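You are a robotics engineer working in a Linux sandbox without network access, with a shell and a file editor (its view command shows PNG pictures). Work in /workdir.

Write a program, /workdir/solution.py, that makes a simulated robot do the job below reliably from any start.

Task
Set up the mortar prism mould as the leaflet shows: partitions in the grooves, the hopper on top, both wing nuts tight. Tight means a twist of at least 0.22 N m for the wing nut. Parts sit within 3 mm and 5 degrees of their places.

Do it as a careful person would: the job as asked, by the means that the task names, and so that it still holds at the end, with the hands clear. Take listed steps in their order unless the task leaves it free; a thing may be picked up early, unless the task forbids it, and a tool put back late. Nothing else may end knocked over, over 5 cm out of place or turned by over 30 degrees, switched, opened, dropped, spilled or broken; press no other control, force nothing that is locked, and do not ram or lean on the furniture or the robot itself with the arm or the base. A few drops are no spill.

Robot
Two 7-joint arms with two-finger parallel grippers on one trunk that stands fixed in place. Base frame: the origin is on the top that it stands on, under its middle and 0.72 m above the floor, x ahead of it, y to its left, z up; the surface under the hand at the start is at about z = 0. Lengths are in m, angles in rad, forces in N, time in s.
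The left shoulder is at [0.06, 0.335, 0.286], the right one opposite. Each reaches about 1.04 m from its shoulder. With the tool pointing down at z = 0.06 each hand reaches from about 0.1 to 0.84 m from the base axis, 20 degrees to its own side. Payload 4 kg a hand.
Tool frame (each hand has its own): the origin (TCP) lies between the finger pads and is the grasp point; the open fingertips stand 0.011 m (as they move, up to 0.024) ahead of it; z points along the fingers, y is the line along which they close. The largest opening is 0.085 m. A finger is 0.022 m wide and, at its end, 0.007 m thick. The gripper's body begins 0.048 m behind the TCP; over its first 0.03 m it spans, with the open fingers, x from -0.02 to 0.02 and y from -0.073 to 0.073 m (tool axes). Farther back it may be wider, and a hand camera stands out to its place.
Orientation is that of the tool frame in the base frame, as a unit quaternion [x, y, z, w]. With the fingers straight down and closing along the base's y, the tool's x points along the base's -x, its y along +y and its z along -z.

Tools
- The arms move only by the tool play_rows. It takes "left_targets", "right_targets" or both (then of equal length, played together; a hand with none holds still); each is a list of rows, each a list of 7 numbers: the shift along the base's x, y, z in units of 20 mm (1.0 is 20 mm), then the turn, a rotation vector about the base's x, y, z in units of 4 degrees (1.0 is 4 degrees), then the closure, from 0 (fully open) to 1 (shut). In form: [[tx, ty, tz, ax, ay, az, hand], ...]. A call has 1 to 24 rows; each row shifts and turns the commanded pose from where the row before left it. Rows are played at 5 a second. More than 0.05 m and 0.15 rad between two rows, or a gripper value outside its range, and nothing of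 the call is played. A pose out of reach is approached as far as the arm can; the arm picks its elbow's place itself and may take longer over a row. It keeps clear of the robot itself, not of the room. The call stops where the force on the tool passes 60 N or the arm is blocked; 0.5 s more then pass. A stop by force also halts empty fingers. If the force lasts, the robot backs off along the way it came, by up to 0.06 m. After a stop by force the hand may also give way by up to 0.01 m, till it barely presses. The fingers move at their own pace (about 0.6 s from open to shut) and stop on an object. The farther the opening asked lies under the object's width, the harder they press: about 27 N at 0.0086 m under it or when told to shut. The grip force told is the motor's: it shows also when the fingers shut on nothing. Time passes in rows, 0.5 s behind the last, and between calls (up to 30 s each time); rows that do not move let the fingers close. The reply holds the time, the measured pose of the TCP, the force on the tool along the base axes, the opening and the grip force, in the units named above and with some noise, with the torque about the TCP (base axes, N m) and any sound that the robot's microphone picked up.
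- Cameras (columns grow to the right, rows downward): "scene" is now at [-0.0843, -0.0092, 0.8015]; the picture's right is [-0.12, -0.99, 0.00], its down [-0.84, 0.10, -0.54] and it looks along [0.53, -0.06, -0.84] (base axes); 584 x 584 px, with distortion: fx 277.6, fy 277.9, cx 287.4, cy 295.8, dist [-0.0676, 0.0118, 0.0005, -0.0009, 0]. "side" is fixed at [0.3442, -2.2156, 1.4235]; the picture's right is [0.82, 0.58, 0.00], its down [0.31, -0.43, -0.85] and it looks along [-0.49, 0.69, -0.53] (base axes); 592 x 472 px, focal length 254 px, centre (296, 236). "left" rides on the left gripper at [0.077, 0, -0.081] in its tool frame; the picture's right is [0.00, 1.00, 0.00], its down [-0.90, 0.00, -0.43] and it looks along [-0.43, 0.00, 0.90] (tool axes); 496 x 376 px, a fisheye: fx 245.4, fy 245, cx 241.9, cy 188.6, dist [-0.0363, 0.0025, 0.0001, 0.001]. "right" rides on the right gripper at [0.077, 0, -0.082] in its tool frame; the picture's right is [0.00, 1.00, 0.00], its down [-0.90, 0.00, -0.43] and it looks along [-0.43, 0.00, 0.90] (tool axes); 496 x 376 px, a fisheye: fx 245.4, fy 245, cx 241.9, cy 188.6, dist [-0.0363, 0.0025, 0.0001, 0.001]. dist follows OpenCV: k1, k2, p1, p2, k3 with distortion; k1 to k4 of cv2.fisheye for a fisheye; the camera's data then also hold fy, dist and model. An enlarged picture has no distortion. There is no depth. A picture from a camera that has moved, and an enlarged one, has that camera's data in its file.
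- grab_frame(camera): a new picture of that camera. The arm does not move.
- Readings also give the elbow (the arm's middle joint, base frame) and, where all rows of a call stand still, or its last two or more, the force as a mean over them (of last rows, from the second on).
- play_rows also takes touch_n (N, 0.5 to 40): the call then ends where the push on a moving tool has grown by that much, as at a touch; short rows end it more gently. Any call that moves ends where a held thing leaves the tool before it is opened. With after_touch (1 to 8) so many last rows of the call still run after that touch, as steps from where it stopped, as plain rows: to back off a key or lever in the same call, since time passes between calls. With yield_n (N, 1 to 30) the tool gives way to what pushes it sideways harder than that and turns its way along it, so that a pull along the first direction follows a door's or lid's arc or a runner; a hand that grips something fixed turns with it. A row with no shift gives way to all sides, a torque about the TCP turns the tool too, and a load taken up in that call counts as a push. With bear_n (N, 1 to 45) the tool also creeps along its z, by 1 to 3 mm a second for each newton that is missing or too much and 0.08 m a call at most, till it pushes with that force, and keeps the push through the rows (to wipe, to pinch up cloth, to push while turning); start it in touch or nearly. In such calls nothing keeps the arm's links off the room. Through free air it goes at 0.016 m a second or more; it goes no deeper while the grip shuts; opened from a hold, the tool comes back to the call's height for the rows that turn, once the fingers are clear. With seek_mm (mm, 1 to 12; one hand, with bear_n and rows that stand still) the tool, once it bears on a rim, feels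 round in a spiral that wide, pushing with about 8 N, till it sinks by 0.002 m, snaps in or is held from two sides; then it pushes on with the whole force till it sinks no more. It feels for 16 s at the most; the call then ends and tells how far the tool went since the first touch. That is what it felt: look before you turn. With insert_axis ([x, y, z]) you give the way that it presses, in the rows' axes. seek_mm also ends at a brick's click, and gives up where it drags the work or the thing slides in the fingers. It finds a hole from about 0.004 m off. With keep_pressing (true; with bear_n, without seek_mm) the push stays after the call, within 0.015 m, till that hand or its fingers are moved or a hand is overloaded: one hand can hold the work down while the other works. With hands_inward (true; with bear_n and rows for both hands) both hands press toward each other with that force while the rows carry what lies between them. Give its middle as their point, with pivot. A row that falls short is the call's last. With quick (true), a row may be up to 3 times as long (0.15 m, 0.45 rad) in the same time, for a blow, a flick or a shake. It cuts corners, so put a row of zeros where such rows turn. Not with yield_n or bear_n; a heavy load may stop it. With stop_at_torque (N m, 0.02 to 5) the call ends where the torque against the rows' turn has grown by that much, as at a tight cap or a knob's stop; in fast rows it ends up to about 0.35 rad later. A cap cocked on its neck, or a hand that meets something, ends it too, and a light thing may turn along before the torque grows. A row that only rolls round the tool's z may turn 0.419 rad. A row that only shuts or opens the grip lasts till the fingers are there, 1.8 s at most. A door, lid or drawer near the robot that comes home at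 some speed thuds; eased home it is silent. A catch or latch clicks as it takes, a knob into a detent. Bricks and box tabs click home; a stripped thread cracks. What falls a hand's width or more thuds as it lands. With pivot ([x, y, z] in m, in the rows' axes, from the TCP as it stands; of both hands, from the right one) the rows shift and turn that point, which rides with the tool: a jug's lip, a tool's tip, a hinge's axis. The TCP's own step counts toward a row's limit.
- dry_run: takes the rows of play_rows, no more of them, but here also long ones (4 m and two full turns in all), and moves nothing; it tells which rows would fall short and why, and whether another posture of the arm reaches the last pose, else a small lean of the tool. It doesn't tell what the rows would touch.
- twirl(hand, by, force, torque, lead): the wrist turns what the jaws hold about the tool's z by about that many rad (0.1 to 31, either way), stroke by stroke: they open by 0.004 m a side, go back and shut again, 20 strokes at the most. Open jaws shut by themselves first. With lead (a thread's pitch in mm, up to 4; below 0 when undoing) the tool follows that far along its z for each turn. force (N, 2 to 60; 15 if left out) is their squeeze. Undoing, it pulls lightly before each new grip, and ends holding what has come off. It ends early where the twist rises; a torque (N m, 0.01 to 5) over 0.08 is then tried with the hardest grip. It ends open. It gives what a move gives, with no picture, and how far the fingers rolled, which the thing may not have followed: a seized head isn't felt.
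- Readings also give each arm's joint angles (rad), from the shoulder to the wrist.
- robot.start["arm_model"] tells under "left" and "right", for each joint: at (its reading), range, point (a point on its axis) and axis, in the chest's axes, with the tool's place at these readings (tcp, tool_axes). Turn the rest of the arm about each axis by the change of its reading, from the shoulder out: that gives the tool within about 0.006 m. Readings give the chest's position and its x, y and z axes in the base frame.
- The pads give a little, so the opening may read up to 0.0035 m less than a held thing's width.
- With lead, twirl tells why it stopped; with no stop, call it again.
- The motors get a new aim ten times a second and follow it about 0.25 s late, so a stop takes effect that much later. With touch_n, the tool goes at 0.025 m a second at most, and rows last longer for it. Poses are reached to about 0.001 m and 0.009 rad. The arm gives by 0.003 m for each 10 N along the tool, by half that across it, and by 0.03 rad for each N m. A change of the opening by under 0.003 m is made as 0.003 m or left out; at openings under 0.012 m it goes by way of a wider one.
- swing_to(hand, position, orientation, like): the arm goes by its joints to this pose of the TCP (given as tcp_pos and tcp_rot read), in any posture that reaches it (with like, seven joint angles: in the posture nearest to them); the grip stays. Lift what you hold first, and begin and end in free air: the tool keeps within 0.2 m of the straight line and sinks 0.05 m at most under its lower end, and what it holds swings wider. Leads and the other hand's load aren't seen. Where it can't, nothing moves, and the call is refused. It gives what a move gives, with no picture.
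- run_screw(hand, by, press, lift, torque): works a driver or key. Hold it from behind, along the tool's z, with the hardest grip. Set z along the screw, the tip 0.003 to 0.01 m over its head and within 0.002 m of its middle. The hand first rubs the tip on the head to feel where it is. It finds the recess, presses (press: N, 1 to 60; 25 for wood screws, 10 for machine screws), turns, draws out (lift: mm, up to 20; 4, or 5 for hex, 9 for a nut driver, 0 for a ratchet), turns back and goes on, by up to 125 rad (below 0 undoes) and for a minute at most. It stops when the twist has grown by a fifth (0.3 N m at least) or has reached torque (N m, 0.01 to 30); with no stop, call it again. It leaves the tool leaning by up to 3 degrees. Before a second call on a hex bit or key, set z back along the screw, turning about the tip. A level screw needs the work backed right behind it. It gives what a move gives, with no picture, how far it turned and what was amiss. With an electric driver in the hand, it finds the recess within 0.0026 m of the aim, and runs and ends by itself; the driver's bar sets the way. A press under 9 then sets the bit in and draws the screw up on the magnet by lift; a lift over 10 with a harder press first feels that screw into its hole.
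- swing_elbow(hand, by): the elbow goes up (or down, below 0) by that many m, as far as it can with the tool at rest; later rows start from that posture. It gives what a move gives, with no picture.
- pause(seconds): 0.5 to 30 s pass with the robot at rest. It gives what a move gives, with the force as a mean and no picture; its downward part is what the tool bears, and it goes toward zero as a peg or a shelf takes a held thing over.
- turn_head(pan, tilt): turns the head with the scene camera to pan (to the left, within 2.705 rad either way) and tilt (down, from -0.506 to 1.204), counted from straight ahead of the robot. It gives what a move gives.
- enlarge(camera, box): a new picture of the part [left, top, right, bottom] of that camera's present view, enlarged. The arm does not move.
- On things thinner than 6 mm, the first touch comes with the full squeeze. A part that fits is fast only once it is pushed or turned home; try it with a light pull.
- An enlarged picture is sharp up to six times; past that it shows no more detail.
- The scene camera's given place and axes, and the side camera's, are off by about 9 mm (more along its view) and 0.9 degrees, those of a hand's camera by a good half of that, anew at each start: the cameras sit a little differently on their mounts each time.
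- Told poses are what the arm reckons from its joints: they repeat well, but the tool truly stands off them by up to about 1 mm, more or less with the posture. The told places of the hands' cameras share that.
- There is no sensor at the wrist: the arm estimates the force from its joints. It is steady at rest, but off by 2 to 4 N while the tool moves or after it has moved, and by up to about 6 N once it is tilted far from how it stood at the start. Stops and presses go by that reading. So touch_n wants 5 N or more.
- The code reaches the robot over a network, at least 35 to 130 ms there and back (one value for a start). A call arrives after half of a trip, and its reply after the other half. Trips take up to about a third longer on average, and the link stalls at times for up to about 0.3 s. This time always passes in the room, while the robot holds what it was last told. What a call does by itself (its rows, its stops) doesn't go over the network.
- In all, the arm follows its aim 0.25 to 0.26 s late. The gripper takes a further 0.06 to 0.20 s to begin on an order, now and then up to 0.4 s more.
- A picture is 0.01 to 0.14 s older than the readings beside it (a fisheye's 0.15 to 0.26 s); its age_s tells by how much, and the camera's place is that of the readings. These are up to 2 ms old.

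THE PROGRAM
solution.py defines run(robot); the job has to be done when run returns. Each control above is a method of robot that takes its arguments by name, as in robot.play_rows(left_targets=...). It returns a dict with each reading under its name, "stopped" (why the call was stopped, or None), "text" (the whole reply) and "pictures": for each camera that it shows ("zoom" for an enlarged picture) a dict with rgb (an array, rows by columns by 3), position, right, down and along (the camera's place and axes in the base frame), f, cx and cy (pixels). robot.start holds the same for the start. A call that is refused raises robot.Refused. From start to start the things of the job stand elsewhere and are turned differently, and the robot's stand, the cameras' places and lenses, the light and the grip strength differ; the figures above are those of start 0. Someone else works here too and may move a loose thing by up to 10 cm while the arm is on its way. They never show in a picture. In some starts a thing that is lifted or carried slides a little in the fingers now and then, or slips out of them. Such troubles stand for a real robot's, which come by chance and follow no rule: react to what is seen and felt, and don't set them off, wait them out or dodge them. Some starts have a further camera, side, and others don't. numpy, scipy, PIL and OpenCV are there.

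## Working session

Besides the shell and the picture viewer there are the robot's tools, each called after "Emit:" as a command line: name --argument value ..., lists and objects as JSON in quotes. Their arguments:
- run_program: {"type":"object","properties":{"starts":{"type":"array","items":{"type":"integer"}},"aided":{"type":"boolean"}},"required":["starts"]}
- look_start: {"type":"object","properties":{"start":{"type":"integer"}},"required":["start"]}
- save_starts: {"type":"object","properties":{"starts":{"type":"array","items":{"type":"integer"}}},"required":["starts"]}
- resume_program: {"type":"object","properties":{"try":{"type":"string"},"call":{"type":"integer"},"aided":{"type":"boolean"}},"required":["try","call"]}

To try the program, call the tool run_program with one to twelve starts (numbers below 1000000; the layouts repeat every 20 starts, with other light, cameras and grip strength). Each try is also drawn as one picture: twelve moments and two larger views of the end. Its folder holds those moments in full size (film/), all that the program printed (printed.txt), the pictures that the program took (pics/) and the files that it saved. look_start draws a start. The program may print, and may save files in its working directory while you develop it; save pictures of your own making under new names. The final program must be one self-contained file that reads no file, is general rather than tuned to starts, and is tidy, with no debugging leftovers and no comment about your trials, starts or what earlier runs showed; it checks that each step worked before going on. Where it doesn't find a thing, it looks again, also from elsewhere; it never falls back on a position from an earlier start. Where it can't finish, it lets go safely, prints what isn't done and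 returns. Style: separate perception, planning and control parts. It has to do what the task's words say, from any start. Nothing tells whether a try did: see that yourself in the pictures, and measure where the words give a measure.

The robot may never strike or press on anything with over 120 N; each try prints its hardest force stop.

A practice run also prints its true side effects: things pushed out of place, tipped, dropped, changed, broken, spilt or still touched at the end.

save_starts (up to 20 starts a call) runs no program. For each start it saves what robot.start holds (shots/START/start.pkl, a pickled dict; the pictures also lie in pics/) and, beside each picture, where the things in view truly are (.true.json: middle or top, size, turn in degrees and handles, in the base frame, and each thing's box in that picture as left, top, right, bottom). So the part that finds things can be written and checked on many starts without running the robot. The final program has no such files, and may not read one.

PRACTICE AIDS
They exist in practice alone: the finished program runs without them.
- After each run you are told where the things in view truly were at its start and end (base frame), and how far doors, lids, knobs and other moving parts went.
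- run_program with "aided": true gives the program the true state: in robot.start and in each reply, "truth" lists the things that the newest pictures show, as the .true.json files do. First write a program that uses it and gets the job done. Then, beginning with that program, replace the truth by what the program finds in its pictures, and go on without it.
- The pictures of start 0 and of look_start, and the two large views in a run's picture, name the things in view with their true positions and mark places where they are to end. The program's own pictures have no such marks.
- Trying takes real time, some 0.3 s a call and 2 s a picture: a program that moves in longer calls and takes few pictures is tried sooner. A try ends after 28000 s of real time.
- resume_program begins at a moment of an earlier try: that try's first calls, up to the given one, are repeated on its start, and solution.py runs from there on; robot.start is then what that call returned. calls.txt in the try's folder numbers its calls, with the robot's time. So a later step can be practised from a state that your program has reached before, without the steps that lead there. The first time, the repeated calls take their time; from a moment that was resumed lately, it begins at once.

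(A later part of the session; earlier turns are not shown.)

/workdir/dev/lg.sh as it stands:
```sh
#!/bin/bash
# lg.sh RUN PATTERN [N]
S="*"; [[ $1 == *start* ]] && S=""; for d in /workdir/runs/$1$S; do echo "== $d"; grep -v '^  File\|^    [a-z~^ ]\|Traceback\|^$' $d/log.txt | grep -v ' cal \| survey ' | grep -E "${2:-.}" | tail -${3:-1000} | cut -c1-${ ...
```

Emit:
run_program --starts '[298,281,289,291,280,284,282,285,288,292,293,295]' --aided true

```text
start 298: the program ran to its end; ended at 1614 s after 1088 calls; force stops 0; side effects: none; picture: runs/064_start298/film.png
truly, at the start (base frame, m): partition plate middle [0.337, 0.567, 0.005], turned 1.0 degrees; partition plate middle [0.333, 0.496, 0.025], turned -2.0 degrees; partition plate middle [0.341, 0.407, 0.025], turned -1.0 degrees; partition plate middle [0.152, 0.495, 0.02], turned 165.0 degrees; grooved end plate middle [0.338, 0.342, 0.025], turned -90.0 degrees; grooved end plate middle [0.338, 0.298, 0.025], turned -90.0 degrees; filling hopper middle [0.274, -0.172, 0.014], turned 5.0 degrees; clamp sleeve middle [0.435, -0.05, 0.013], turned -130.0 degrees; clamp sleeve middle [0.492, 0.179, 0.013], turned -175.0 degrees; wing nut middle [0.479, 0.267, 0.009], turned 145.0 degrees; wing nut middle [0.501, 0.051, 0.009], turned -32.0 degrees; leaflet middle [0.647, 0.158, 0.133], turned -90.0 degrees
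truly, at the end (base frame, m): partition plate middle [0.359, 0.108, 0.032], turned 90.0 degrees; partition plate middle [0.309, 0.108, 0.032], turned -90.0 degrees; partition plate middle [0.259, 0.108, 0.032], turned -90.0 degrees; partition plate middle [0.409, 0.108, 0.032], turned 90.0 degrees; grooved end plate middle [0.334, 0.195, 0.032], turned 90.0 degrees; grooved end plate middle [0.334, 0.021, 0.032], turned -90.0 degrees; filling hopper middle [0.332, 0.108, 0.066], turned 90.0 degrees; clamp sleeve middle [0.333, -0.02, 0.071], turned -130.0 degrees; clamp sleeve middle [0.334, 0.236, 0.071], turned -175.0 degrees; wing nut middle [0.333, 0.236, 0.097], turned -90.0 degrees; wing nut middle [0.333, -0.02, 0.096], turned -41.0 degrees; steel roller middle [0.295, -0.355, 0.021], turned -90.0 degrees; steel roller middle [0.295, -0.417, 0.021], turned -90.0 degrees; steel roller middle [0.451, -0.355, 0.021], turned -90.0 degrees; steel roller middle [0.451, -0.417, 0.021], turned -90.0 degrees; steel roller middle [0.295, -0.479, 0.021], turned -90.0 degrees
Setback: the jaws do not close on the partition as planned.
Setback: the jaws do not close on the partition as planned.
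Setback: the wing nut slipped out of the jaws.
Setback: the wing nut slipped out of the jaws.
The mould is set up and both wing nuts are tight.

start 281: the program ran to its end; ended at 1249 s after 788 calls; force stops 1, the hardest at 60 N; side effects: none; picture: runs/064_start281/film.png
truly, at the start (base frame, m): partition plate middle [0.288, 0.318, 0.025], turned 0.0 degrees; partition plate middle [0.221, 0.254, 0.025], turned -14.0 degrees; partition plate middle [0.223, 0.391, 0.02], turned -163.0 degrees; partition plate middle [0.419, 0.209, 0.023], turned -16.0 degrees; grooved end plate middle [0.288, 0.142, 0.025], turned -90.0 degrees; grooved end plate middle [0.288, 0.098, 0.025], turned -90.0 degrees; filling hopper middle [0.356, -0.428, 0.014], turned 176.0 degrees; clamp sleeve middle [0.41, 0.149, 0.013], turned 68.0 degrees; clamp sleeve middle [0.456, 0.129, 0.013], turned -154.0 degrees; wing nut middle [0.432, 0.003, 0.009], turned 96.0 degrees; wing nut middle [0.439, -0.069, 0.009], turned -108.0 degrees; leaflet middle [0.597, -0.042, 0.133], turned -90.0 degrees
truly, at the end (base frame, m): partition plate middle [0.259, -0.091, 0.032], turned -90.0 degrees; partition plate middle [0.309, -0.091, 0.032], turned 90.0 degrees; partition plate middle [0.358, -0.091, 0.032], turned 90.0 degrees; partition plate middle [0.209, -0.092, 0.032], turned -90.0 degrees; grooved end plate middle [0.283, -0.005, 0.032], turned 90.0 degrees; grooved end plate middle [0.284, -0.179, 0.032], turned -90.0 degrees; filling hopper middle [0.282, -0.091, 0.066], turned -90.0 degrees; clamp sleeve middle [0.282, -0.22, 0.071], turned 39.0 degrees; clamp sleeve middle [0.283, 0.036, 0.071], turned 175.0 degrees; wing nut middle [0.283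, 0.036, 0.096], turned -67.0 degrees; wing nut middle [0.283, -0.22, 0.097], turned -105.0 degrees; steel roller middle [0.245, -0.555, 0.021], turned -90.0 degrees; steel roller middle [0.245, -0.617, 0.021], turned -90.0 degrees; steel roller middle [0.401, -0.555, 0.021], turned -90.0 degrees; steel roller middle [0.401, -0.617, 0.021], turned -90.0 degrees; steel roller middle [0.245, -0.679, 0.021], turned -90.0 degrees
Setback: the right arm finds no clear way.
Setback: the right arm was stopped: stopped in row 2 (right hand): the arm was blocked; the commanded pose is now the measured one.
The mould is set up and both wing nuts are tight.

start 289: the program ran to its end; ended at 1209 s after 827 calls; force stops 0; side effects: none; picture: runs/064_start289/film.png
truly, at the start (base frame, m): partition plate middle [0.356, 0.265, 0.02], turned -3.0 degrees; partition plate middle [0.481, 0.451, 0.023], turned -171.0 degrees; partition plate middle [0.372, 0.569, 0.008], turned 38.0 degrees; partition plate middle [0.338, 0.386, 0.025], turned 0.0 degrees; grooved end plate middle [0.338, 0.342, 0.025], turned -90.0 degrees; grooved end plate middle [0.338, 0.298, 0.025], turned -90.0 degrees; filling hopper middle [0.249, -0.144, 0.014], turned 4.0 degrees; clamp sleeve middle [0.5, 0.268, 0.013], turned 171.0 degrees; clamp sleeve middle [0.467, 0.204, 0.013], turned 18.0 degrees; wing nut middle [0.477, -0.17, 0.009], turned 171.0 degrees; wing nut middle [0.474, 0.071, 0.009], turned 175.0 degrees; leaflet middle [0.632, 0.168, 0.133], turned -91.0 degrees
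truly, at the end (base frame, m): partition plate middle [0.359, 0.107, 0.032], turned -90.0 degrees; partition plate middle [0.309, 0.108, 0.032], turned 90.0 degrees; partition plate middle [0.409, 0.108, 0.032], turned -90.0 degrees; partition plate middle [0.259, 0.108, 0.032], turned -90.0 degrees; grooved end plate middle [0.333, 0.021, 0.032], turned -91.0 degrees; grooved end plate middle [0.334, 0.195, 0.032], turned 90.0 degrees; filling hopper middle [0.333, 0.108, 0.066], turned 90.0 degrees; clamp sleeve middle [0.334, -0.021, 0.071], turned 140.0 degrees; clamp sleeve middle [0.334, 0.237, 0.071], turned 17.0 degrees; wing nut middle [0.333, 0.236, 0.097], turned -135.0 degrees; wing nut middle [0.333, -0.02, 0.096], turned -140.0 degrees; steel roller middle [0.295, -0.355, 0.021], turned -90.0 degrees; steel roller middle [0.295, -0.417, 0.021], turned -90.0 degrees; steel roller middle [0.451, -0.355, 0.021], turned -90.0 degrees; steel roller middle [0.451, -0.417, 0.021], turned -90.0 degrees; steel roller middle [0.295, -0.479, 0.021], turned -90.0 degrees
The mould is set up and both wing nuts are tight.

start 291: the program ran to its end; ended at 2137 s after 991 calls; force stops 0; side effects: none; picture: runs/064_start291/film.png
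truly, at the start (base frame, m): partition plate middle [0.301, 0.565, 0.02], turned -180.0 degrees; partition plate middle [0.351, 0.623, 0.02], turned 12.0 degrees; partition plate middle [0.483, 0.447, 0.02], turned -120.0 degrees; partition plate middle [0.338, 0.386, 0.025], turned 0.0 degrees; grooved end plate middle [0.242, 0.43, 0.026], turned -90.0 degrees; grooved end plate middle [0.338, 0.298, 0.025], turned -90.0 degrees; filling hopper middle [0.258, -0.172, 0.014], turned -14.0 degrees; clamp sleeve middle [0.477, 0.19, 0.013], turned 85.0 degrees; clamp sleeve middle [0.188, 0.203, 0.013], turned 81.0 degrees; wing nut middle [0.473, 0.074, 0.009], turned -176.0 degrees; wing nut middle [0.462, 0.139, 0.009], turned -33.0 degrees; leaflet middle [0.643, 0.093, 0.133], turned -89.0 degrees
truly, at the end (base frame, m): partition plate middle [0.258, 0.109, 0.032], turned 90.0 degrees; partition plate middle [0.408, 0.107, 0.032], turned -90.0 degrees; partition plate middle [0.308, 0.109, 0.032], turned 90.0 degrees; partition plate middle [0.359, 0.107, 0.032], turned -90.0 degrees; grooved end plate middle [0.334, 0.195, 0.032], turned 90.0 degrees; grooved end plate middle [0.334, 0.021, 0.032], turned -90.0 degrees; filling hopper middle [0.333, 0.108, 0.066], turned -90.0 degrees; clamp sleeve middle [0.334, 0.236, 0.071], turned 84.0 degrees; clamp sleeve middle [0.333, -0.02, 0.071], turned 50.0 degrees; wing nut middle [0.333, 0.236, 0.096], turned 158.0 degrees; wing nut middle [0.333, -0.02, 0.097], turned -43.0 degrees; steel roller middle [0.295, -0.355, 0.021], turned -90.0 degrees; steel roller middle [0.295, -0.417, 0.021], turned -90.0 degrees; steel roller middle [0.451, -0.355, 0.021], turned -90.0 degrees; steel roller middle [0.451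, -0.417, 0.021], turned -90.0 degrees; steel roller middle [0.295, -0.479, 0.021], turned -90.0 degrees
Setback: the end plate slipped out of the jaws.
Setback: the jaws do not close on the partition as planned.
The mould is set up and both wing nuts are tight.

start 280: the program ran to its end; ended at 2450 s after 1349 calls; force stops 0; side effects: none; picture: runs/064_start280/film.png
truly, at the start (base frame, m): partition plate middle [0.338, 0.318, 0.025], turned 0.0 degrees; partition plate middle [0.421, 0.373, 0.02], turned -10.0 degrees; partition plate middle [0.338, 0.23, 0.025], turned 0.0 degrees; partition plate middle [0.338, 0.186, 0.025], turned 0.0 degrees; grooved end plate middle [0.404, 0.274, 0.026], turned 91.0 degrees; grooved end plate middle [0.338, 0.098, 0.025], turned -90.0 degrees; filling hopper middle [0.473, -0.386, 0.014], turned -14.0 degrees; clamp sleeve middle [0.455, -0.232, 0.013], turned 68.0 degrees; clamp sleeve middle [0.456, -0.111, 0.013], turned 67.0 degrees; wing nut middle [0.477, -0.035, 0.009], turned 162.0 degrees; wing nut middle [0.502, -0.119, 0.009], turned 96.0 degrees; leaflet middle [0.64, -0.04, 0.133], turned -87.0 degrees
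truly, at the end (base frame, m): partition plate middle [0.259, -0.092, 0.032], turned -90.0 degrees; partition plate middle [0.409, -0.093, 0.032], turned 90.0 degrees; partition plate middle [0.308, -0.092, 0.032], turned -90.0 degrees; partition plate middle [0.359, -0.092, 0.032], turned 90.0 degrees; grooved end plate middle [0.333, -0.005, 0.032], turned 90.0 degrees; grooved end plate middle [0.334, -0.179, 0.032], turned -91.0 degrees; filling hopper middle [0.334, -0.092, 0.066], turned 90.0 degrees; clamp sleeve middle [0.334, 0.037, 0.071], turned 99.0 degrees; clamp sleeve middle [0.334, -0.22, 0.071], turned 74.0 degrees; wing nut middle [0.333, 0.036, 0.097], turned 135.0 degrees; wing nut middle [0.333, -0.22, 0.096], turned -179.0 degrees; steel roller middle [0.295, -0.555, 0.021], turned -90.0 degrees; steel roller middle [0.295, -0.617, 0.021], turned -90.0 degrees; steel roller middle [0.451, -0.555, 0.021], turned -90.0 degrees; steel roller middle [0.451, -0.617, 0.021], turned -90.0 degrees; steel roller middle [0.295, -0.679, 0.021], turned -90.0 degrees
Setback: the end plate slipped out of the jaws.
Setback: the partition slipped out of the jaws.
Setback: the jaws do not get round the partition.
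Setback: the jaws do not close on the partition as planned.
Setback: the partition slipped out of the jaws.
Setback: the jaws do not close on the wing nut as planned.
The mould is set up and both wing nuts are tight.

start 284: the program ran to its end; ended at 1202 s after 762 calls; force stops 0; side effects: none; picture: runs/064_start284/film.png
truly, at the start (base frame, m): partition plate middle [0.354, 0.401, 0.02], turned -30.0 degrees; partition plate middle [0.337, 0.308, 0.025], turned 11.0 degrees; partition plate middle [0.49, 0.143, 0.02], turned -68.0 degrees; partition plate middle [0.338, 0.186, 0.025], turned 0.0 degrees; grooved end plate middle [0.338, 0.142, 0.025], turned -90.0 degrees; grooved end plate middle [0.338, 0.098, 0.025], turned -90.0 degrees; filling hopper middle [0.319, -0.387, 0.014], turned 16.0 degrees; clamp sleeve middle [0.506, -0.231, 0.013], turned -78.0 degrees; clamp sleeve middle [0.452, -0.077, 0.013], turned 144.0 degrees; wing nut middle [0.459, 0.002, 0.009], turned -42.0 degrees; wing nut middle [0.447, -0.146, 0.009], turned 93.0 degrees; leaflet middle [0.647, -0.042, 0.133], turned -90.0 degrees
truly, at the end (base frame, m): partition plate middle [0.408, -0.092, 0.032], turned -90.0 degrees; partition plate middle [0.258, -0.093, 0.032], turned -90.0 degrees; partition plate middle [0.358, -0.093, 0.032], turned -90.0 degrees; partition plate middle [0.308, -0.093, 0.032], turned -90.0 degrees; grooved end plate middle [0.333, -0.005, 0.032], turned 91.0 degrees; grooved end plate middle [0.333, -0.179, 0.032], turned -90.0 degrees; filling hopper middle [0.334, -0.092, 0.066], turned 90.0 degrees; clamp sleeve middle [0.334, -0.22, 0.071], turned -77.0 degrees; clamp sleeve middle [0.334, 0.036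, 0.071], turned 173.0 degrees; wing nut middle [0.333, 0.036, 0.097], turned -135.0 degrees; wing nut middle [0.333, -0.22, 0.096], turned 169.0 degrees; steel roller middle [0.295, -0.555, 0.021], turned -90.0 degrees; steel roller middle [0.295, -0.617, 0.021], turned -90.0 degrees; steel roller middle [0.451, -0.555, 0.021], turned -90.0 degrees; steel roller middle [0.451, -0.617, 0.021], turned -90.0 degrees; steel roller middle [0.295, -0.679, 0.021], turned -90.0 degrees
The mould is set up and both wing nuts are tight.

start 282: the program ran to its end; ended at 1200 s after 769 calls; force stops 0; side effects: none; picture: runs/064_start282/film.png
truly, at the start (base frame, m): partition plate middle [0.389, 0.392, 0.02], turned 168.0 degrees; partition plate middle [0.518, 0.228, 0.02], turned -91.0 degrees; partition plate middle [0.338, 0.23, 0.025], turned 0.0 degrees; partition plate middle [0.338, 0.186, 0.025], turned 0.0 degrees; grooved end plate middle [0.338, 0.142, 0.025], turned -90.0 degrees; grooved end plate middle [0.338, 0.098, 0.025], turned -90.0 degrees; filling hopper middle [0.352, -0.32, 0.014], turned -3.0 degrees; clamp sleeve middle [0.446, -0.208, 0.013], turned 89.0 degrees; clamp sleeve middle [0.45, -0.09, 0.013], turned 137.0 degrees; wing nut middle [0.462, 0.064, 0.009], turned -98.0 degrees; wing nut middle [0.452, -0.025, 0.009], turned -73.0 degrees; leaflet middle [0.644, -0.101, 0.133], turned -89.0 degrees
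truly, at the end (base frame, m): partition plate middle [0.41, -0.09, 0.032], turned 91.0 degrees; partition plate middle [0.359, -0.091, 0.032], turned -90.0 degrees; partition plate middle [0.259, -0.092, 0.032], turned -90.0 degrees; partition plate middle [0.309, -0.092, 0.032], turned -90.0 degrees; grooved end plate middle [0.334, -0.005, 0.032], turned 91.0 degrees; grooved end plate middle [0.334, -0.179, 0.032], turned -91.0 degrees; filling hopper middle [0.333, -0.091, 0.066], turned 90.0 degrees; clamp sleeve middle [0.333, 0.037, 0.071], turned 120.0 degrees; clamp sleeve middle [0.333, -0.219, 0.071], turned 161.0 degrees; wing nut middle [0.333, 0.036, 0.097], turned -135.0 degrees; wing nut middle [0.333, -0.22, 0.096], turned -161.0 degrees; steel roller middle [0.295, -0.555, 0.021], turned -90.0 degrees; steel roller middle [0.295, -0.617, 0.021], turned -90.0 degrees; steel roller middle [0.451, -0.555, 0.021], turned -90.0 degrees; steel roller middle [0.451, -0.617, 0.021], turned -90.0 degrees; steel roller middle [0.295, -0.679, 0.021], turned -90.0 degrees
Setback: the sleeve is not where it was seen.
The mould is set up and both wing nuts are tight.

start 285: the program ran to its end; ended at 1115 s after 757 calls; force stops 0; side effects: none; picture: runs/064_start285/film.png
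truly, at the start (base frame, m): partition plate middle [0.426, 0.354, 0.02], turned 108.0 degrees; partition plate middle [0.253, 0.275, 0.025], turned -2.0 degrees; partition plate middle [0.271, 0.213, 0.025], turned 174.0 degrees; partition plate middle [0.455, 0.2, 0.023], turned -5.0 degrees; grooved end plate middle [0.463, -0.072, 0.02], turned -176.0 degrees; grooved end plate middle [0.338, 0.098, 0.025], turned -90.0 degrees; filling hopper middle [0.398, -0.375, 0.014], turned -8.0 degrees; clamp sleeve middle [0.505, -0.021, 0.013], turned 177.0 degrees; clamp sleeve middle [0.445, -0.232, 0.013], turned -174.0 degrees; wing nut middle [0.514, 0.043, 0.009], turned 112.0 degrees; wing nut middle [0.497, -0.233, 0.009], turned -112.0 degrees; leaflet middle [0.647, -0.042, 0.133], turned -90.0 degrees
truly, at the end (base frame, m): partition plate middle [0.359, -0.093, 0.032], turned 90.0 degrees; partition plate middle [0.408, -0.091, 0.032], turned -90.0 degrees; partition plate middle [0.308, -0.091, 0.032], turned 90.0 degrees; partition plate middle [0.258, -0.093, 0.032], turned -90.0 degrees; grooved end plate middle [0.333, -0.005, 0.032], turned 90.0 degrees; grooved end plate middle [0.334, -0.179, 0.032], turned -90.0 degrees; filling hopper middle [0.334, -0.092, 0.066], turned 90.0 degrees; clamp sleeve middle [0.333, -0.22, 0.071], turned 146.0 degrees; clamp sleeve middle [0.334, 0.036, 0.071], turned -144.0 degrees; wing nut middle [0.333, 0.036, 0.096], turned 94.0 degrees; wing nut middle [0.333, -0.22, 0.096], turned -122.0 degrees; steel roller middle [0.295, -0.555, 0.021], turned -90.0 degrees; steel roller middle [0.295, -0.617, 0.021], turned -90.0 degrees; steel roller middle [0.451, -0.555, 0.021], turned -90.0 degrees; steel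 roller middle [0.451, -0.617, 0.021], turned -90.0 degrees; steel roller middle [0.295, -0.679, 0.021], turned -90.0 degrees
Setback: the end plate slipped out of the jaws.
The mould is set up and both wing nuts are tight.

start 288: the program ran to its end; ended at 923 s after 661 calls; force stops 0; side effects: none; picture: runs/064_start288/film.png
truly, at the start (base frame, m): partition plate middle [0.381, 0.374, 0.02], turned 152.0 degrees; partition plate middle [0.337, 0.293, 0.025], turned 1.0 degrees; partition plate middle [0.338, 0.23, 0.025], turned 0.0 degrees; partition plate middle [0.338, 0.186, 0.025], turned 0.0 degrees; grooved end plate middle [0.338, 0.142, 0.025], turned -90.0 degrees; grooved end plate middle [0.338, 0.098, 0.025], turned -90.0 degrees; filling hopper middle [0.38, -0.373, 0.014], turned 5.0 degrees; clamp sleeve middle [0.448, -0.081, 0.013], turned -98.0 degrees; clamp sleeve middle [0.49, 0.18, 0.013], turned -31.0 degrees; wing nut middle [0.503, 0.003, 0.009], turned 148.0 degrees; wing nut middle [0.46, -0.234, 0.009], turned -20.0 degrees; leaflet middle [0.647, -0.042, 0.133], turned -90.0 degrees
truly, at the end (base frame, m): partition plate middle [0.408, -0.093, 0.032], turned 90.0 degrees; partition plate middle [0.257, -0.093, 0.032], turned -90.0 degrees; partition plate middle [0.307, -0.093, 0.032], turned -90.0 degrees; partition plate middle [0.357, -0.093, 0.032], turned -90.0 degrees; grooved end plate middle [0.332, -0.005, 0.032], turned 90.0 degrees; grooved end plate middle [0.333, -0.179, 0.032], turned -90.0 degrees; filling hopper middle [0.333, -0.092, 0.066], turned 90.0 degrees; clamp sleeve middle [0.334, -0.22, 0.071], turned -99.0 degrees; clamp sleeve middle [0.334, 0.035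, 0.071], turned -62.0 degrees; wing nut middle [0.333, -0.22, 0.096], turned 169.0 degrees; wing nut middle [0.333, 0.036, 0.097], turned -45.0 degrees; steel roller middle [0.295, -0.555, 0.021], turned -90.0 degrees; steel roller middle [0.295, -0.617, 0.021], turned -90.0 degrees; steel roller middle [0.451, -0.555, 0.021], turned -90.0 degrees; steel roller middle [0.451, -0.617, 0.021], turned -90.0 degrees; steel roller middle [0.295, -0.679, 0.021], turned -90.0 degrees
The mould is set up and both wing nuts are tight.

start 292: the program ran to its end; ended at 1314 s after 852 calls; force stops 0; side effects: none; picture: runs/064_start292/film.png
truly, at the start (base frame, m): partition plate middle [0.338, 0.418, 0.025], turned 0.0 degrees; partition plate middle [0.332, 0.495, 0.02], turned -163.0 degrees; partition plate middle [0.446, 0.358, 0.02], turned -87.0 degrees; partition plate middle [0.338, 0.286, 0.025], turned 0.0 degrees; grooved end plate middle [0.338, 0.242, 0.025], turned -90.0 degrees; grooved end plate middle [0.338, 0.198, 0.025], turned -90.0 degrees; filling hopper middle [0.308, -0.31, 0.014], turned 2.0 degrees; clamp sleeve middle [0.488, 0.353, 0.013], turned 130.0 degrees; clamp sleeve middle [0.47, -0.034, 0.013], turned 93.0 degrees; wing nut middle [0.491, -0.247, 0.009], turned 81.0 degrees; wing nut middle [0.5, 0.132, 0.009], turned 141.0 degrees; leaflet middle [0.647, 0.058, 0.133], turned -90.0 degrees
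truly, at the end (base frame, m): partition plate middle [0.259, 0.008, 0.032], turned -90.0 degrees; partition plate middle [0.409, 0.008, 0.032], turned 90.0 degrees; partition plate middle [0.359, 0.007, 0.032], turned -90.0 degrees; partition plate middle [0.309, 0.007, 0.032], turned -90.0 degrees; grooved end plate middle [0.334, 0.095, 0.032], turned 90.0 degrees; grooved end plate middle [0.334, -0.079, 0.032], turned -90.0 degrees; filling hopper middle [0.334, 0.009, 0.066], turned 90.0 degrees; clamp sleeve middle [0.334, 0.136, 0.071], turned 106.0 degrees; clamp sleeve middle [0.333, -0.12, 0.071], turned 93.0 degrees; wing nut middle [0.333, -0.12, 0.096], turned -108.0 degrees; wing nut middle [0.333, 0.136, 0.097], turned 40.0 degrees; steel roller middle [0.295, -0.455, 0.021], turned -90.0 degrees; steel roller middle [0.295, -0.517, 0.021], turned -90.0 degrees; steel roller middle [0.451, -0.455, 0.021], turned -90.0 degrees; steel roller middle [0.451, -0.517, 0.021], turned -90.0 degrees; steel roller middle [0.295, -0.579, 0.021], turned -90.0 degrees
Setback: the wing nut slipped out of the jaws.
Setback: the jaws do not close on the wing nut as planned.
The mould is set up and both wing nuts are tight.

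start 293: the program ran to its end; ended at 1147 s after 735 calls; force stops 0; side effects: none; picture: runs/064_start293/film.png
truly, at the start (base frame, m): partition plate middle [0.338, 0.318, 0.025], turned 0.0 degrees; partition plate middle [0.418, 0.357, 0.02], turned 171.0 degrees; partition plate middle [0.338, 0.23, 0.025], turned 0.0 degrees; partition plate middle [0.338, 0.186, 0.025], turned 0.0 degrees; grooved end plate middle [0.481, 0.206, 0.02], turned -166.0 degrees; grooved end plate middle [0.338, 0.098, 0.025], turned -90.0 degrees; filling hopper middle [0.426, -0.358, 0.014], turned -3.0 degrees; clamp sleeve middle [0.487, -0.169, 0.013], turned 112.0 degrees; clamp sleeve middle [0.458, -0.243, 0.013], turned 45.0 degrees; wing nut middle [0.459, -0.049, 0.009], turned -174.0 degrees; wing nut middle [0.457, -0.103, 0.009], turned -84.0 degrees; leaflet middle [0.642, -0.01, 0.133], turned -88.0 degrees
truly, at the end (base frame, m): partition plate middle [0.259, -0.093, 0.032], turned -90.0 degrees; partition plate middle [0.409, -0.093, 0.032], turned 90.0 degrees; partition plate middle [0.309, -0.093, 0.032], turned -90.0 degrees; partition plate middle [0.359, -0.093, 0.032], turned -90.0 degrees; grooved end plate middle [0.334, -0.005, 0.032], turned 90.0 degrees; grooved end plate middle [0.334, -0.179, 0.032], turned -90.0 degrees; filling hopper middle [0.333, -0.092, 0.066], turned 90.0 degrees; clamp sleeve middle [0.333, 0.037, 0.071], turned 140.0 degrees; clamp sleeve middle [0.333, -0.22, 0.071], turned 45.0 degrees; wing nut middle [0.333, 0.036, 0.096], turned 138.0 degrees; wing nut middle [0.333, -0.22, 0.097], turned -90.0 degrees; steel roller middle [0.295, -0.555, 0.021], turned -90.0 degrees;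 steel roller middle [0.295, -0.617, 0.021], turned -90.0 degrees; steel roller middle [0.451, -0.555, 0.021], turned -90.0 degrees; steel roller middle [0.451, -0.617, 0.021], turned -90.0 degrees; steel roller middle [0.295, -0.679, 0.021], turned -90.0 degrees
The mould is set up and both wing nuts are tight.

start 295: the program ran to its end; ended at 1149 s after 742 calls; force stops 0; side effects: none; picture: runs/064_start295/film.png
truly, at the start (base frame, m): partition plate middle [0.468, 0.382, 0.02], turned -19.0 degrees; partition plate middle [0.338, 0.274, 0.025], turned 0.0 degrees; partition plate middle [0.29, 0.318, 0.025], turned -175.0 degrees; partition plate middle [0.266, 0.062, 0.02], turned 4.0 degrees; grooved end plate middle [0.472, 0.14, 0.02], turned 174.0 degrees; grooved end plate middle [0.338, 0.098, 0.025], turned -90.0 degrees; filling hopper middle [0.305, -0.388, 0.014], turned 13.0 degrees; clamp sleeve middle [0.477, -0.001, 0.013], turned -91.0 degrees; clamp sleeve middle [0.476, -0.137, 0.013], turned 14.0 degrees; wing nut middle [0.52, 0.198, 0.009], turned -76.0 degrees; wing nut middle [0.455, -0.195, 0.009], turned -120.0 degrees; leaflet middle [0.651, -0.026, 0.133], turned -90.0 degrees
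truly, at the end (base frame, m): partition plate middle [0.409, -0.092, 0.032], turned -90.0 degrees; partition plate middle [0.258, -0.092, 0.032], turned -90.0 degrees; partition plate middle [0.358, -0.092, 0.032], turned 90.0 degrees; partition plate middle [0.308, -0.092, 0.032], turned 90.0 degrees; grooved end plate middle [0.333, -0.005, 0.032], turned 91.0 degrees; grooved end plate middle [0.334, -0.179, 0.032], turned -90.0 degrees; filling hopper middle [0.332, -0.093, 0.066], turned 90.0 degrees; clamp sleeve middle [0.333, 0.035, 0.071], turned -90.0 degrees; clamp sleeve middle [0.333, -0.22, 0.071], turned 14.0 degrees; wing nut middle [0.333, 0.036, 0.096], turned 120.0 degrees; wing nut middle [0.333, -0.22, 0.097], turned -90.0 degrees; steel roller middle [0.295, -0.555, 0.021], turned -90.0 degrees; steel roller middle [0.295, -0.617, 0.021], turned -90.0 degrees; steel roller middle [0.451, -0.555, 0.021], turned -90.0 degrees; steel roller middle [0.451, -0.617, 0.021], turned -90.0 degrees; steel roller middle [0.295, -0.679, 0.021], turned -90.0 degrees
The mould is set up and both wing nuts are tight.
```

```bash
cd /workdir/dev; ./lg.sh 064 ' ! ' 400 230 | grep -v "since the first touch\|the twist\|left the tool\|torque"; grep -n "SETBACK" ../runs/064_start281/log.txt | cut -c1-120
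```

```text
== /workdir/runs/064_start280
== /workdir/runs/064_start281
 534 p90 817s   ! play_rows the right wrist leant on something, up to 49 N stopped in row 2 (right hand): the force on the tool passed its limit at 60 N (the readings are from after the stop); the commande
 536 p91 818s   ! play_rows the right wrist leant on something, up to 28 N
 537 p91 820s   ! play_rows the right wrist leant on something, up to 33 N stopped in row 2 (right hand): the arm was blocked; the commanded pose is now the measured one
== /workdir/runs/064_start282
== /workdir/runs/064_start284
== /workdir/runs/064_start285
== /workdir/runs/064_start288
== /workdir/runs/064_start289
== /workdir/runs/064_start291
== /workdir/runs/064_start292
== /workdir/runs/064_start293
== /workdir/runs/064_start295
== /workdir/runs/064_start298
161: 428 p80 622s SETBACK Blocked('the right arm finds no clear way')
232: 537 p91 820s SETBACK Setback('the right arm was stopped: stopped in row 2 (right hand): the arm was blocked; the co
```

```bash
cd /workdir/dev; export OMP_NUM_THREADS=1; awk '$1+0>=408 && $1+0<=560' ../runs/064_start281/log.txt | cut -c1-200 | grep -v "held \[\|mould\|misfit\|seated"; ls ../runs/064_start281/go*
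```

```text
 410 p79 593s   ease [ 0.7 -0.1  0.6  2.   0.   1.2 -0.1]
 411 p79 598s   swing left [0.332  0.3102 0.28  ] [ 1.7  0.3  2.   2.  -0.3  1.3  0.4]
 416 p80 604s  see wing nut lying (0.4298 0.0026 0.0090) 95 s0.92 was [-3.1  3.7  0.4  0.1 15.2 -1.8]
 416 p80 604s PLAN right -> wing nut upright (0.4330 -0.2910 0.0100) -130 s1.00 pitch0 roll0 bite4 open29 c5.0
 421 p80 611s   grasp w=0.0129 25.4
 425 p80 620s   swing right [ 0.4199 -0.1302  0.2805] [-2.  -0.3 -2.2  1.7 -0.3  1.2  0.5]
 426 p80 620s    refused [-2.  -0.3 -2.2  1.7 -0.3  1.2  0.5] [-0.4  0.6 -1.4  1.7  0.7  1.3 -0.5]
 426 p80 620s    replan [-1.997 -0.312 -2.222  1.693 -0.293  1.178  0.457]
 427 p80 622s   swing right [ 0.4201 -0.1302  0.2802] [-2.  -0.3 -2.3  1.7 -0.3  1.2  0.4]
 428 p80 622s    refused [-2.  -0.3 -2.3  1.7 -0.3  1.2  0.4] [ 0.5  0.2  0.   1.7 -0.   1.1  0.1]
 428 p80 622s    replan [-2.021 -0.304 -2.258  1.693 -0.278  1.173  0.443]
 428 p80 622s    narrow or way out False
 428 p80 622s    narrow or way out False
 428 p80 622s SETBACK Blocked('the right arm finds no clear way')
 428 p80 622s    narrow or way out False
 428 p80 622s    narrow or way out False
 429 p80 622s    refused [-2.  -0.3 -2.3  1.7 -0.3  1.2  0.4] [-0.6  1.1 -1.   1.4  0.3  1.9 -2.3]
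 429 p80 622s    replan [-2.021 -0.304 -2.258  1.693 -0.278  1.173  0.443]
 430 p80 622s    refused [-2.  -0.3 -2.3  1.7 -0.3  1.2  0.4] [ 0.5  0.2  0.   1.7 -0.   1.1  0.1]
 430 p80 622s    replan [-2.021 -0.304 -2.258  1.693 -0.278  1.173  0.443]
 430 p80 622s    narrow or way out False
 430 p80 622s    narrow or way out False
 431 p80 622s    refused [-2.  -0.3 -2.3  1.7 -0.3  1.2  0.4] [-0.8  0.7 -0.2  1.7 -0.8  1.4 -2.3]
 431 p80 622s    replan [-2.021 -0.304 -2.258  1.693 -0.278  1.173  0.443]
 433 p80 639s    refused [-1.8 -0.2 -2.2  1.8 -0.2  1.1  0.3] [-1.5  0.8 -1.   2.  -0.3  1.1 -2.6]
 433 p80 639s    replan [-1.805 -0.164 -2.206  1.836 -0.157  1.117  0.264]
 435 p80 640s    refused [-1.8 -0.1 -2.2  1.8 -0.1  1.2  0.2] [-0.3  0.6  0.6  1.6 -1.   1.8 -2.2]
 435 p80 640s    replan [-1.778 -0.143 -2.194  1.787 -0.134  1.182  0.237]
 437 p80 642s    refused [-1.9 -0.2 -2.2  1.7 -0.2  1.2  0.3] [-0.   0.4  0.3  2.4 -1.3  1.2 -1.9]
 437 p80 642s    replan [-1.881 -0.192 -2.232  1.74  -0.178  1.196  0.307]
 438 p80 642s    refused [-1.9 -0.2 -2.2  1.7 -0.2  1.2  0.3] [-0.5  0.6 -1.6  1.7  0.6  1.4 -0.6]
 438 p80 642s    replan [-1.881 -0.192 -2.232  1.74  -0.178  1.196  0.307]
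 439 p80 649s   swing right [ 0.3805 -0.1303  0.3   ] [-1.6 -0.4 -1.6  1.7 -0.5  1.3  0.6]
 440 p80 649s    refused [-1.6 -0.4 -1.6  1.7 -0.5  1.3  0.6] [ 0.5  0.2  0.   1.7 -0.   1.2  0.1]
 440 p80 649s    replan [-1.573 -0.428 -1.644  1.731 -0.482  1.319  0.63 ]
 441 p80 654s   swing right [ 0.4197 -0.1299  0.3   ] [-2.  -0.3 -2.2  1.6 -0.3  1.2  0.4]
 442 p80 656s   swing right [ 0.42   -0.1304  0.3003] [-2.1 -0.3 -2.4  1.6 -0.2  1.2  0.4]
 443 p80 656s    refused [-2.1 -0.3 -2.4  1.6 -0.2  1.2  0.4] [ 0.5  0.2  0.   1.7 -0.   1.2  0.1]
 443 p80 656s    replan [-2.136 -0.255 -2.424  1.646 -0.197  1.22   0.367]
 444 p80 656s    refused [-2.1 -0.3 -2.4  1.6 -0.2  1.2  0.4] [ 1.4  0.4  1.1  1.6 -0.3  1.3 -0.6]
 444 p80 656s    replan [-2.136 -0.255 -2.424  1.646 -0.197  1.22   0.367]
 444 p80 656s    narrow or way out False
 444 p80 656s    narrow or way out False
 444 p80 656s    narrow or way out False
 444 p80 656s    narrow or way out False
 451 p81 681s   down [ 266.5 -313.5   27.9   85.   -99.5  -50.9] [-1.7 -6.4  6.2] 0.0125
 455 p82 684s      truth [([0.246, -0.312, 0.013], -99.0, 0)] [ 0.244 -0.312  0.   ]
 455 p82 684s ----
 461 p82 699s   swing left [0.4504 0.1296 0.2   ] [ 0.6  0.4  0.2  1.7 -0.1  1.   1.4]
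 466 p83 706s  see wing nut upright (0.2461 -0.3104 0.0100) -99 s0.94 was [-2.   1.8 -0.   0.  -0.   0.9]
 466 p83 706s PLAN left slot pitch0 roll-0 bite10 open34 c2.6
 471 p83 712s   grasp w=0.0179 25.7
 475 p83 726s   swing left [ 0.1594 -0.2264  0.2004] [ 1.3  0.7 -0.2  1.2  0.1  1.2 -2.3]
 486 p85 737s   lowered [-0.5 -0.7  0.7 -0.4 -0.   0.2] [ 1.  -1.3 -1. ]
 488 p85 744s started [   1.5   -1.5    0.4   -0.2   -0.2 -135. ] 0.0168 [ 2.9 -3.  -1.6] [0.24, 0.38, -0.24]
 493 p86 748s ----
 497 p86 757s   ease [-0.7 -0.2 -0.7  2.1 -0.1  1.2 -0.1]
 498 p86 766s   swing left [0.2833 0.309  0.2793] [ 2.5  0.2  2.6  2.1 -0.1  1.2 -0.1]
 503 p87 772s  see wing nut lying (0.4403 -0.0689 0.0089) -109 s0.91 was [ 1.2  0.1  0.3 -0.8 -2.6 12.7]
 507 p87 779s    elbow off [-0.0088  0.0496 -0.0138] [-2.71 -0.53 -2.78  2.22 -1.36  0.64  2.32] [-2.5  -0.59 -2.49  2.21 -1.41  0.81  2.35]
 509 p88 780s  see wing nut lying (0.4403 -0.0680 0.0089) -108 s0.95 was [ -0.8  -0.3  -0.    0.  -10.7   0.8]
 513 p89 783s  see wing nut lying (0.4401 -0.0687 0.0089) -108 s0.95 was [ 0.7  0.1 -0.1 -0.  13.6 -0.2]
 513 p89 783s PLAN right -> wing nut upright (0.4330 -0.2910 0.0100) -108 s1.00 pitch-25 roll-0 bite4 open29 c5.9
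 518 p89 791s   grasp w=0.0133 26.4
 522 p89 796s    refused [-2.2 -0.2 -2.3  2.3 -1.1  0.8  2. ] [-0.4  0.8 -0.2  1.6 -0.3  1.7  1.1]
 522 p89 796s    replan [-2.217 -0.199 -2.255  2.3   -1.051  0.792  1.983]
 523 p89 799s   swing right [ 0.4198 -0.1305  0.28  ] [-2.  -0.4 -1.7  2.  -1.   1.2  1.9]
 524 p89 799s    refused [-2.  -0.4 -1.7  2.  -1.   1.2  1.9] [-0.9  0.3 -1.2  2.  -0.3  0.7  1.1]
 524 p89 799s    replan [-1.95  -0.354 -1.724  1.984 -0.979  1.239  1.864]
 526 p89 806s   swing right [ 0.3603 -0.3013  0.2   ] [-0.8  1.  -1.   1.6  0.1  1.6  0.6]
 531 p90 813s   down [ 449.9 -300.9   25.5 -115.2  -48.2   25.2] [-1.5 -5.8  4.7] 0.0133
 534 p90 817s   ! play_rows the right wrist leant on something, up to 49 N stopped in row 2 (right hand): the force on the tool passed its limit at 60 N (the readings are from after the stop); the com
 535 p91 817s      truth [([0.434, -0.291, 0.013], -109.0, 0)] [ 0.433 -0.291  0.   ]
 535 p91 817s ----
 536 p91 818s   ! play_rows the right wrist leant on something, up to 28 N
 537 p91 820s   ! play_rows the right wrist leant on something, up to 33 N stopped in row 2 (right hand): the arm was blocked; the commanded pose is now the measured one
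 537 p91 820s SETBACK Setback('the right arm was stopped: stopped in row 2 (right hand): the arm was blocked; the commanded pose is now the measured one')
 537 p91 820s ----
 543 p92 828s  see wing nut upright (0.4345 -0.2915 0.0100) -109 s0.95 was [-0.   1.5  0.   0.  -0.  -0.8]
 543 p92 828s PLAN right slot pitch0 roll-0 bite10 open34 c3.2
 548 p92 834s   grasp w=0.0179 26.2
../runs/064_start281/go0428.pkl
../runs/064_start281/go0430.pkl
../runs/064_start281/go0444.pkl
../runs/064_start281/go0537.pkl
```

```bash
cd /workdir/dev; ls; wc -l src/*.py; ls ../runs | tail -20
```

```text
L.sh
both.sh
build.sh
cal0.pkl
cal1.pkl
dimfit.py
drops.py
dv.py
ed.py
hooks.py
ik1.py
inject.py
kin.py
layouts.py
lg.sh
lim.py
m1.py
m2.py
m3.py
m4.py
p1.py
p10.py
p11.py
p12.py
p13.py
p14.py
p15.py
p16.py
p17.py
p2.py
p3.py
p4.py
p5.py
p6.py
p7.py
p8.py
p9.py
plib.py
probe0.py
probe2.py
probe_elbow.py
probe_lib.py
show.py
src
src_061
src_062
stress1.py
strict.py
t1.py
t10.py
t11.py
t12.py
t13.py
t14.py
t15.py
t16.py
t18.py
t19.py
t2.py
t3.py
t4.py
t5.py
t6.py
t7.py
t8.py
t9.py
top.py
util.py
vw.py
    97 src/a_geom.py
   156 src/b_solids.py
    90 src/c_gripper.py
   161 src/d_parts.py
   215 src/e_view.py
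    36 src/f_colour.py
   192 src/g_find.py
   259 src/h_parts.py
   168 src/i_askew.py
    89 src/p_kin.py
   267 src/q_route.py
   245 src/r_scene.py
   365 src/s_plan.py
   199 src/t_control.py
   160 src/v_survey.py
   459 src/w_skills.py
   135 src/y_job.py
  3293 total
062_start147
062_start149
062_start150
062_start151
062_start154
062_start156
062_start158
063_start141
064_start280
064_start281
064_start282
064_start284
064_start285
064_start288
064_start289
064_start291
064_start292
064_start293
064_start295
064_start298
```

```bash
cd /workdir/dev; cat L.sh; cat lg.sh; ls ../runs/064_start281* | head -50
```

```text
L () 
{ 
    awk -v a=$2 -v b=$3 '$1+0>=a && $1+0<=b' ../runs/$1/log.txt | grep -v 'swing\|ease\|twist' | cut -c1-${4:-150}
}
#!/bin/bash
# lg.sh RUN PATTERN [N]
S="*"; [[ $1 == *start* ]] && S=""; for d in /workdir/runs/$1$S; do echo "== $d"; grep -v '^  File\|^    [a-z~^ ]\|Traceback\|^$' $d/log.txt | grep -v ' cal \| survey ' | grep -E "${2:-.}" | tail -${3:-1000} | cut -c1-${4:-170}; done
calls.txt
film
film.png
go0428.pkl
go0430.pkl
go0444.pkl
go0537.pkl
log.txt
pics
printed.txt
solution.py
state0072.pkl
state0103.pkl
state0136.pkl
state0163.pkl
state0199.pkl
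state0235.pkl
state0276.pkl
state0315.pkl
state0347.pkl
state0378.pkl
state0407.pkl
state0455.pkl
state0493.pkl
state0535.pkl
state0537.pkl
survey020.pkl
trails.pkl
v020_seated0.pkl
v020_seated1.pkl
v022_see.pkl
v023_held.pkl
v024_held.pkl
v025_seated0.pkl
v027_see.pkl
v028_held.pkl
v029_held.pkl
v030_seated1.pkl
v032_see.pkl
v034_held.pkl
v037_see.pkl
v039_held.pkl
v041_held.pkl
v043_seated2.pkl
v045_see.pkl
v047_held.pkl
v049_held.pkl
v051_seated3.pkl
v053_see.pkl
v055_held.pkl
```

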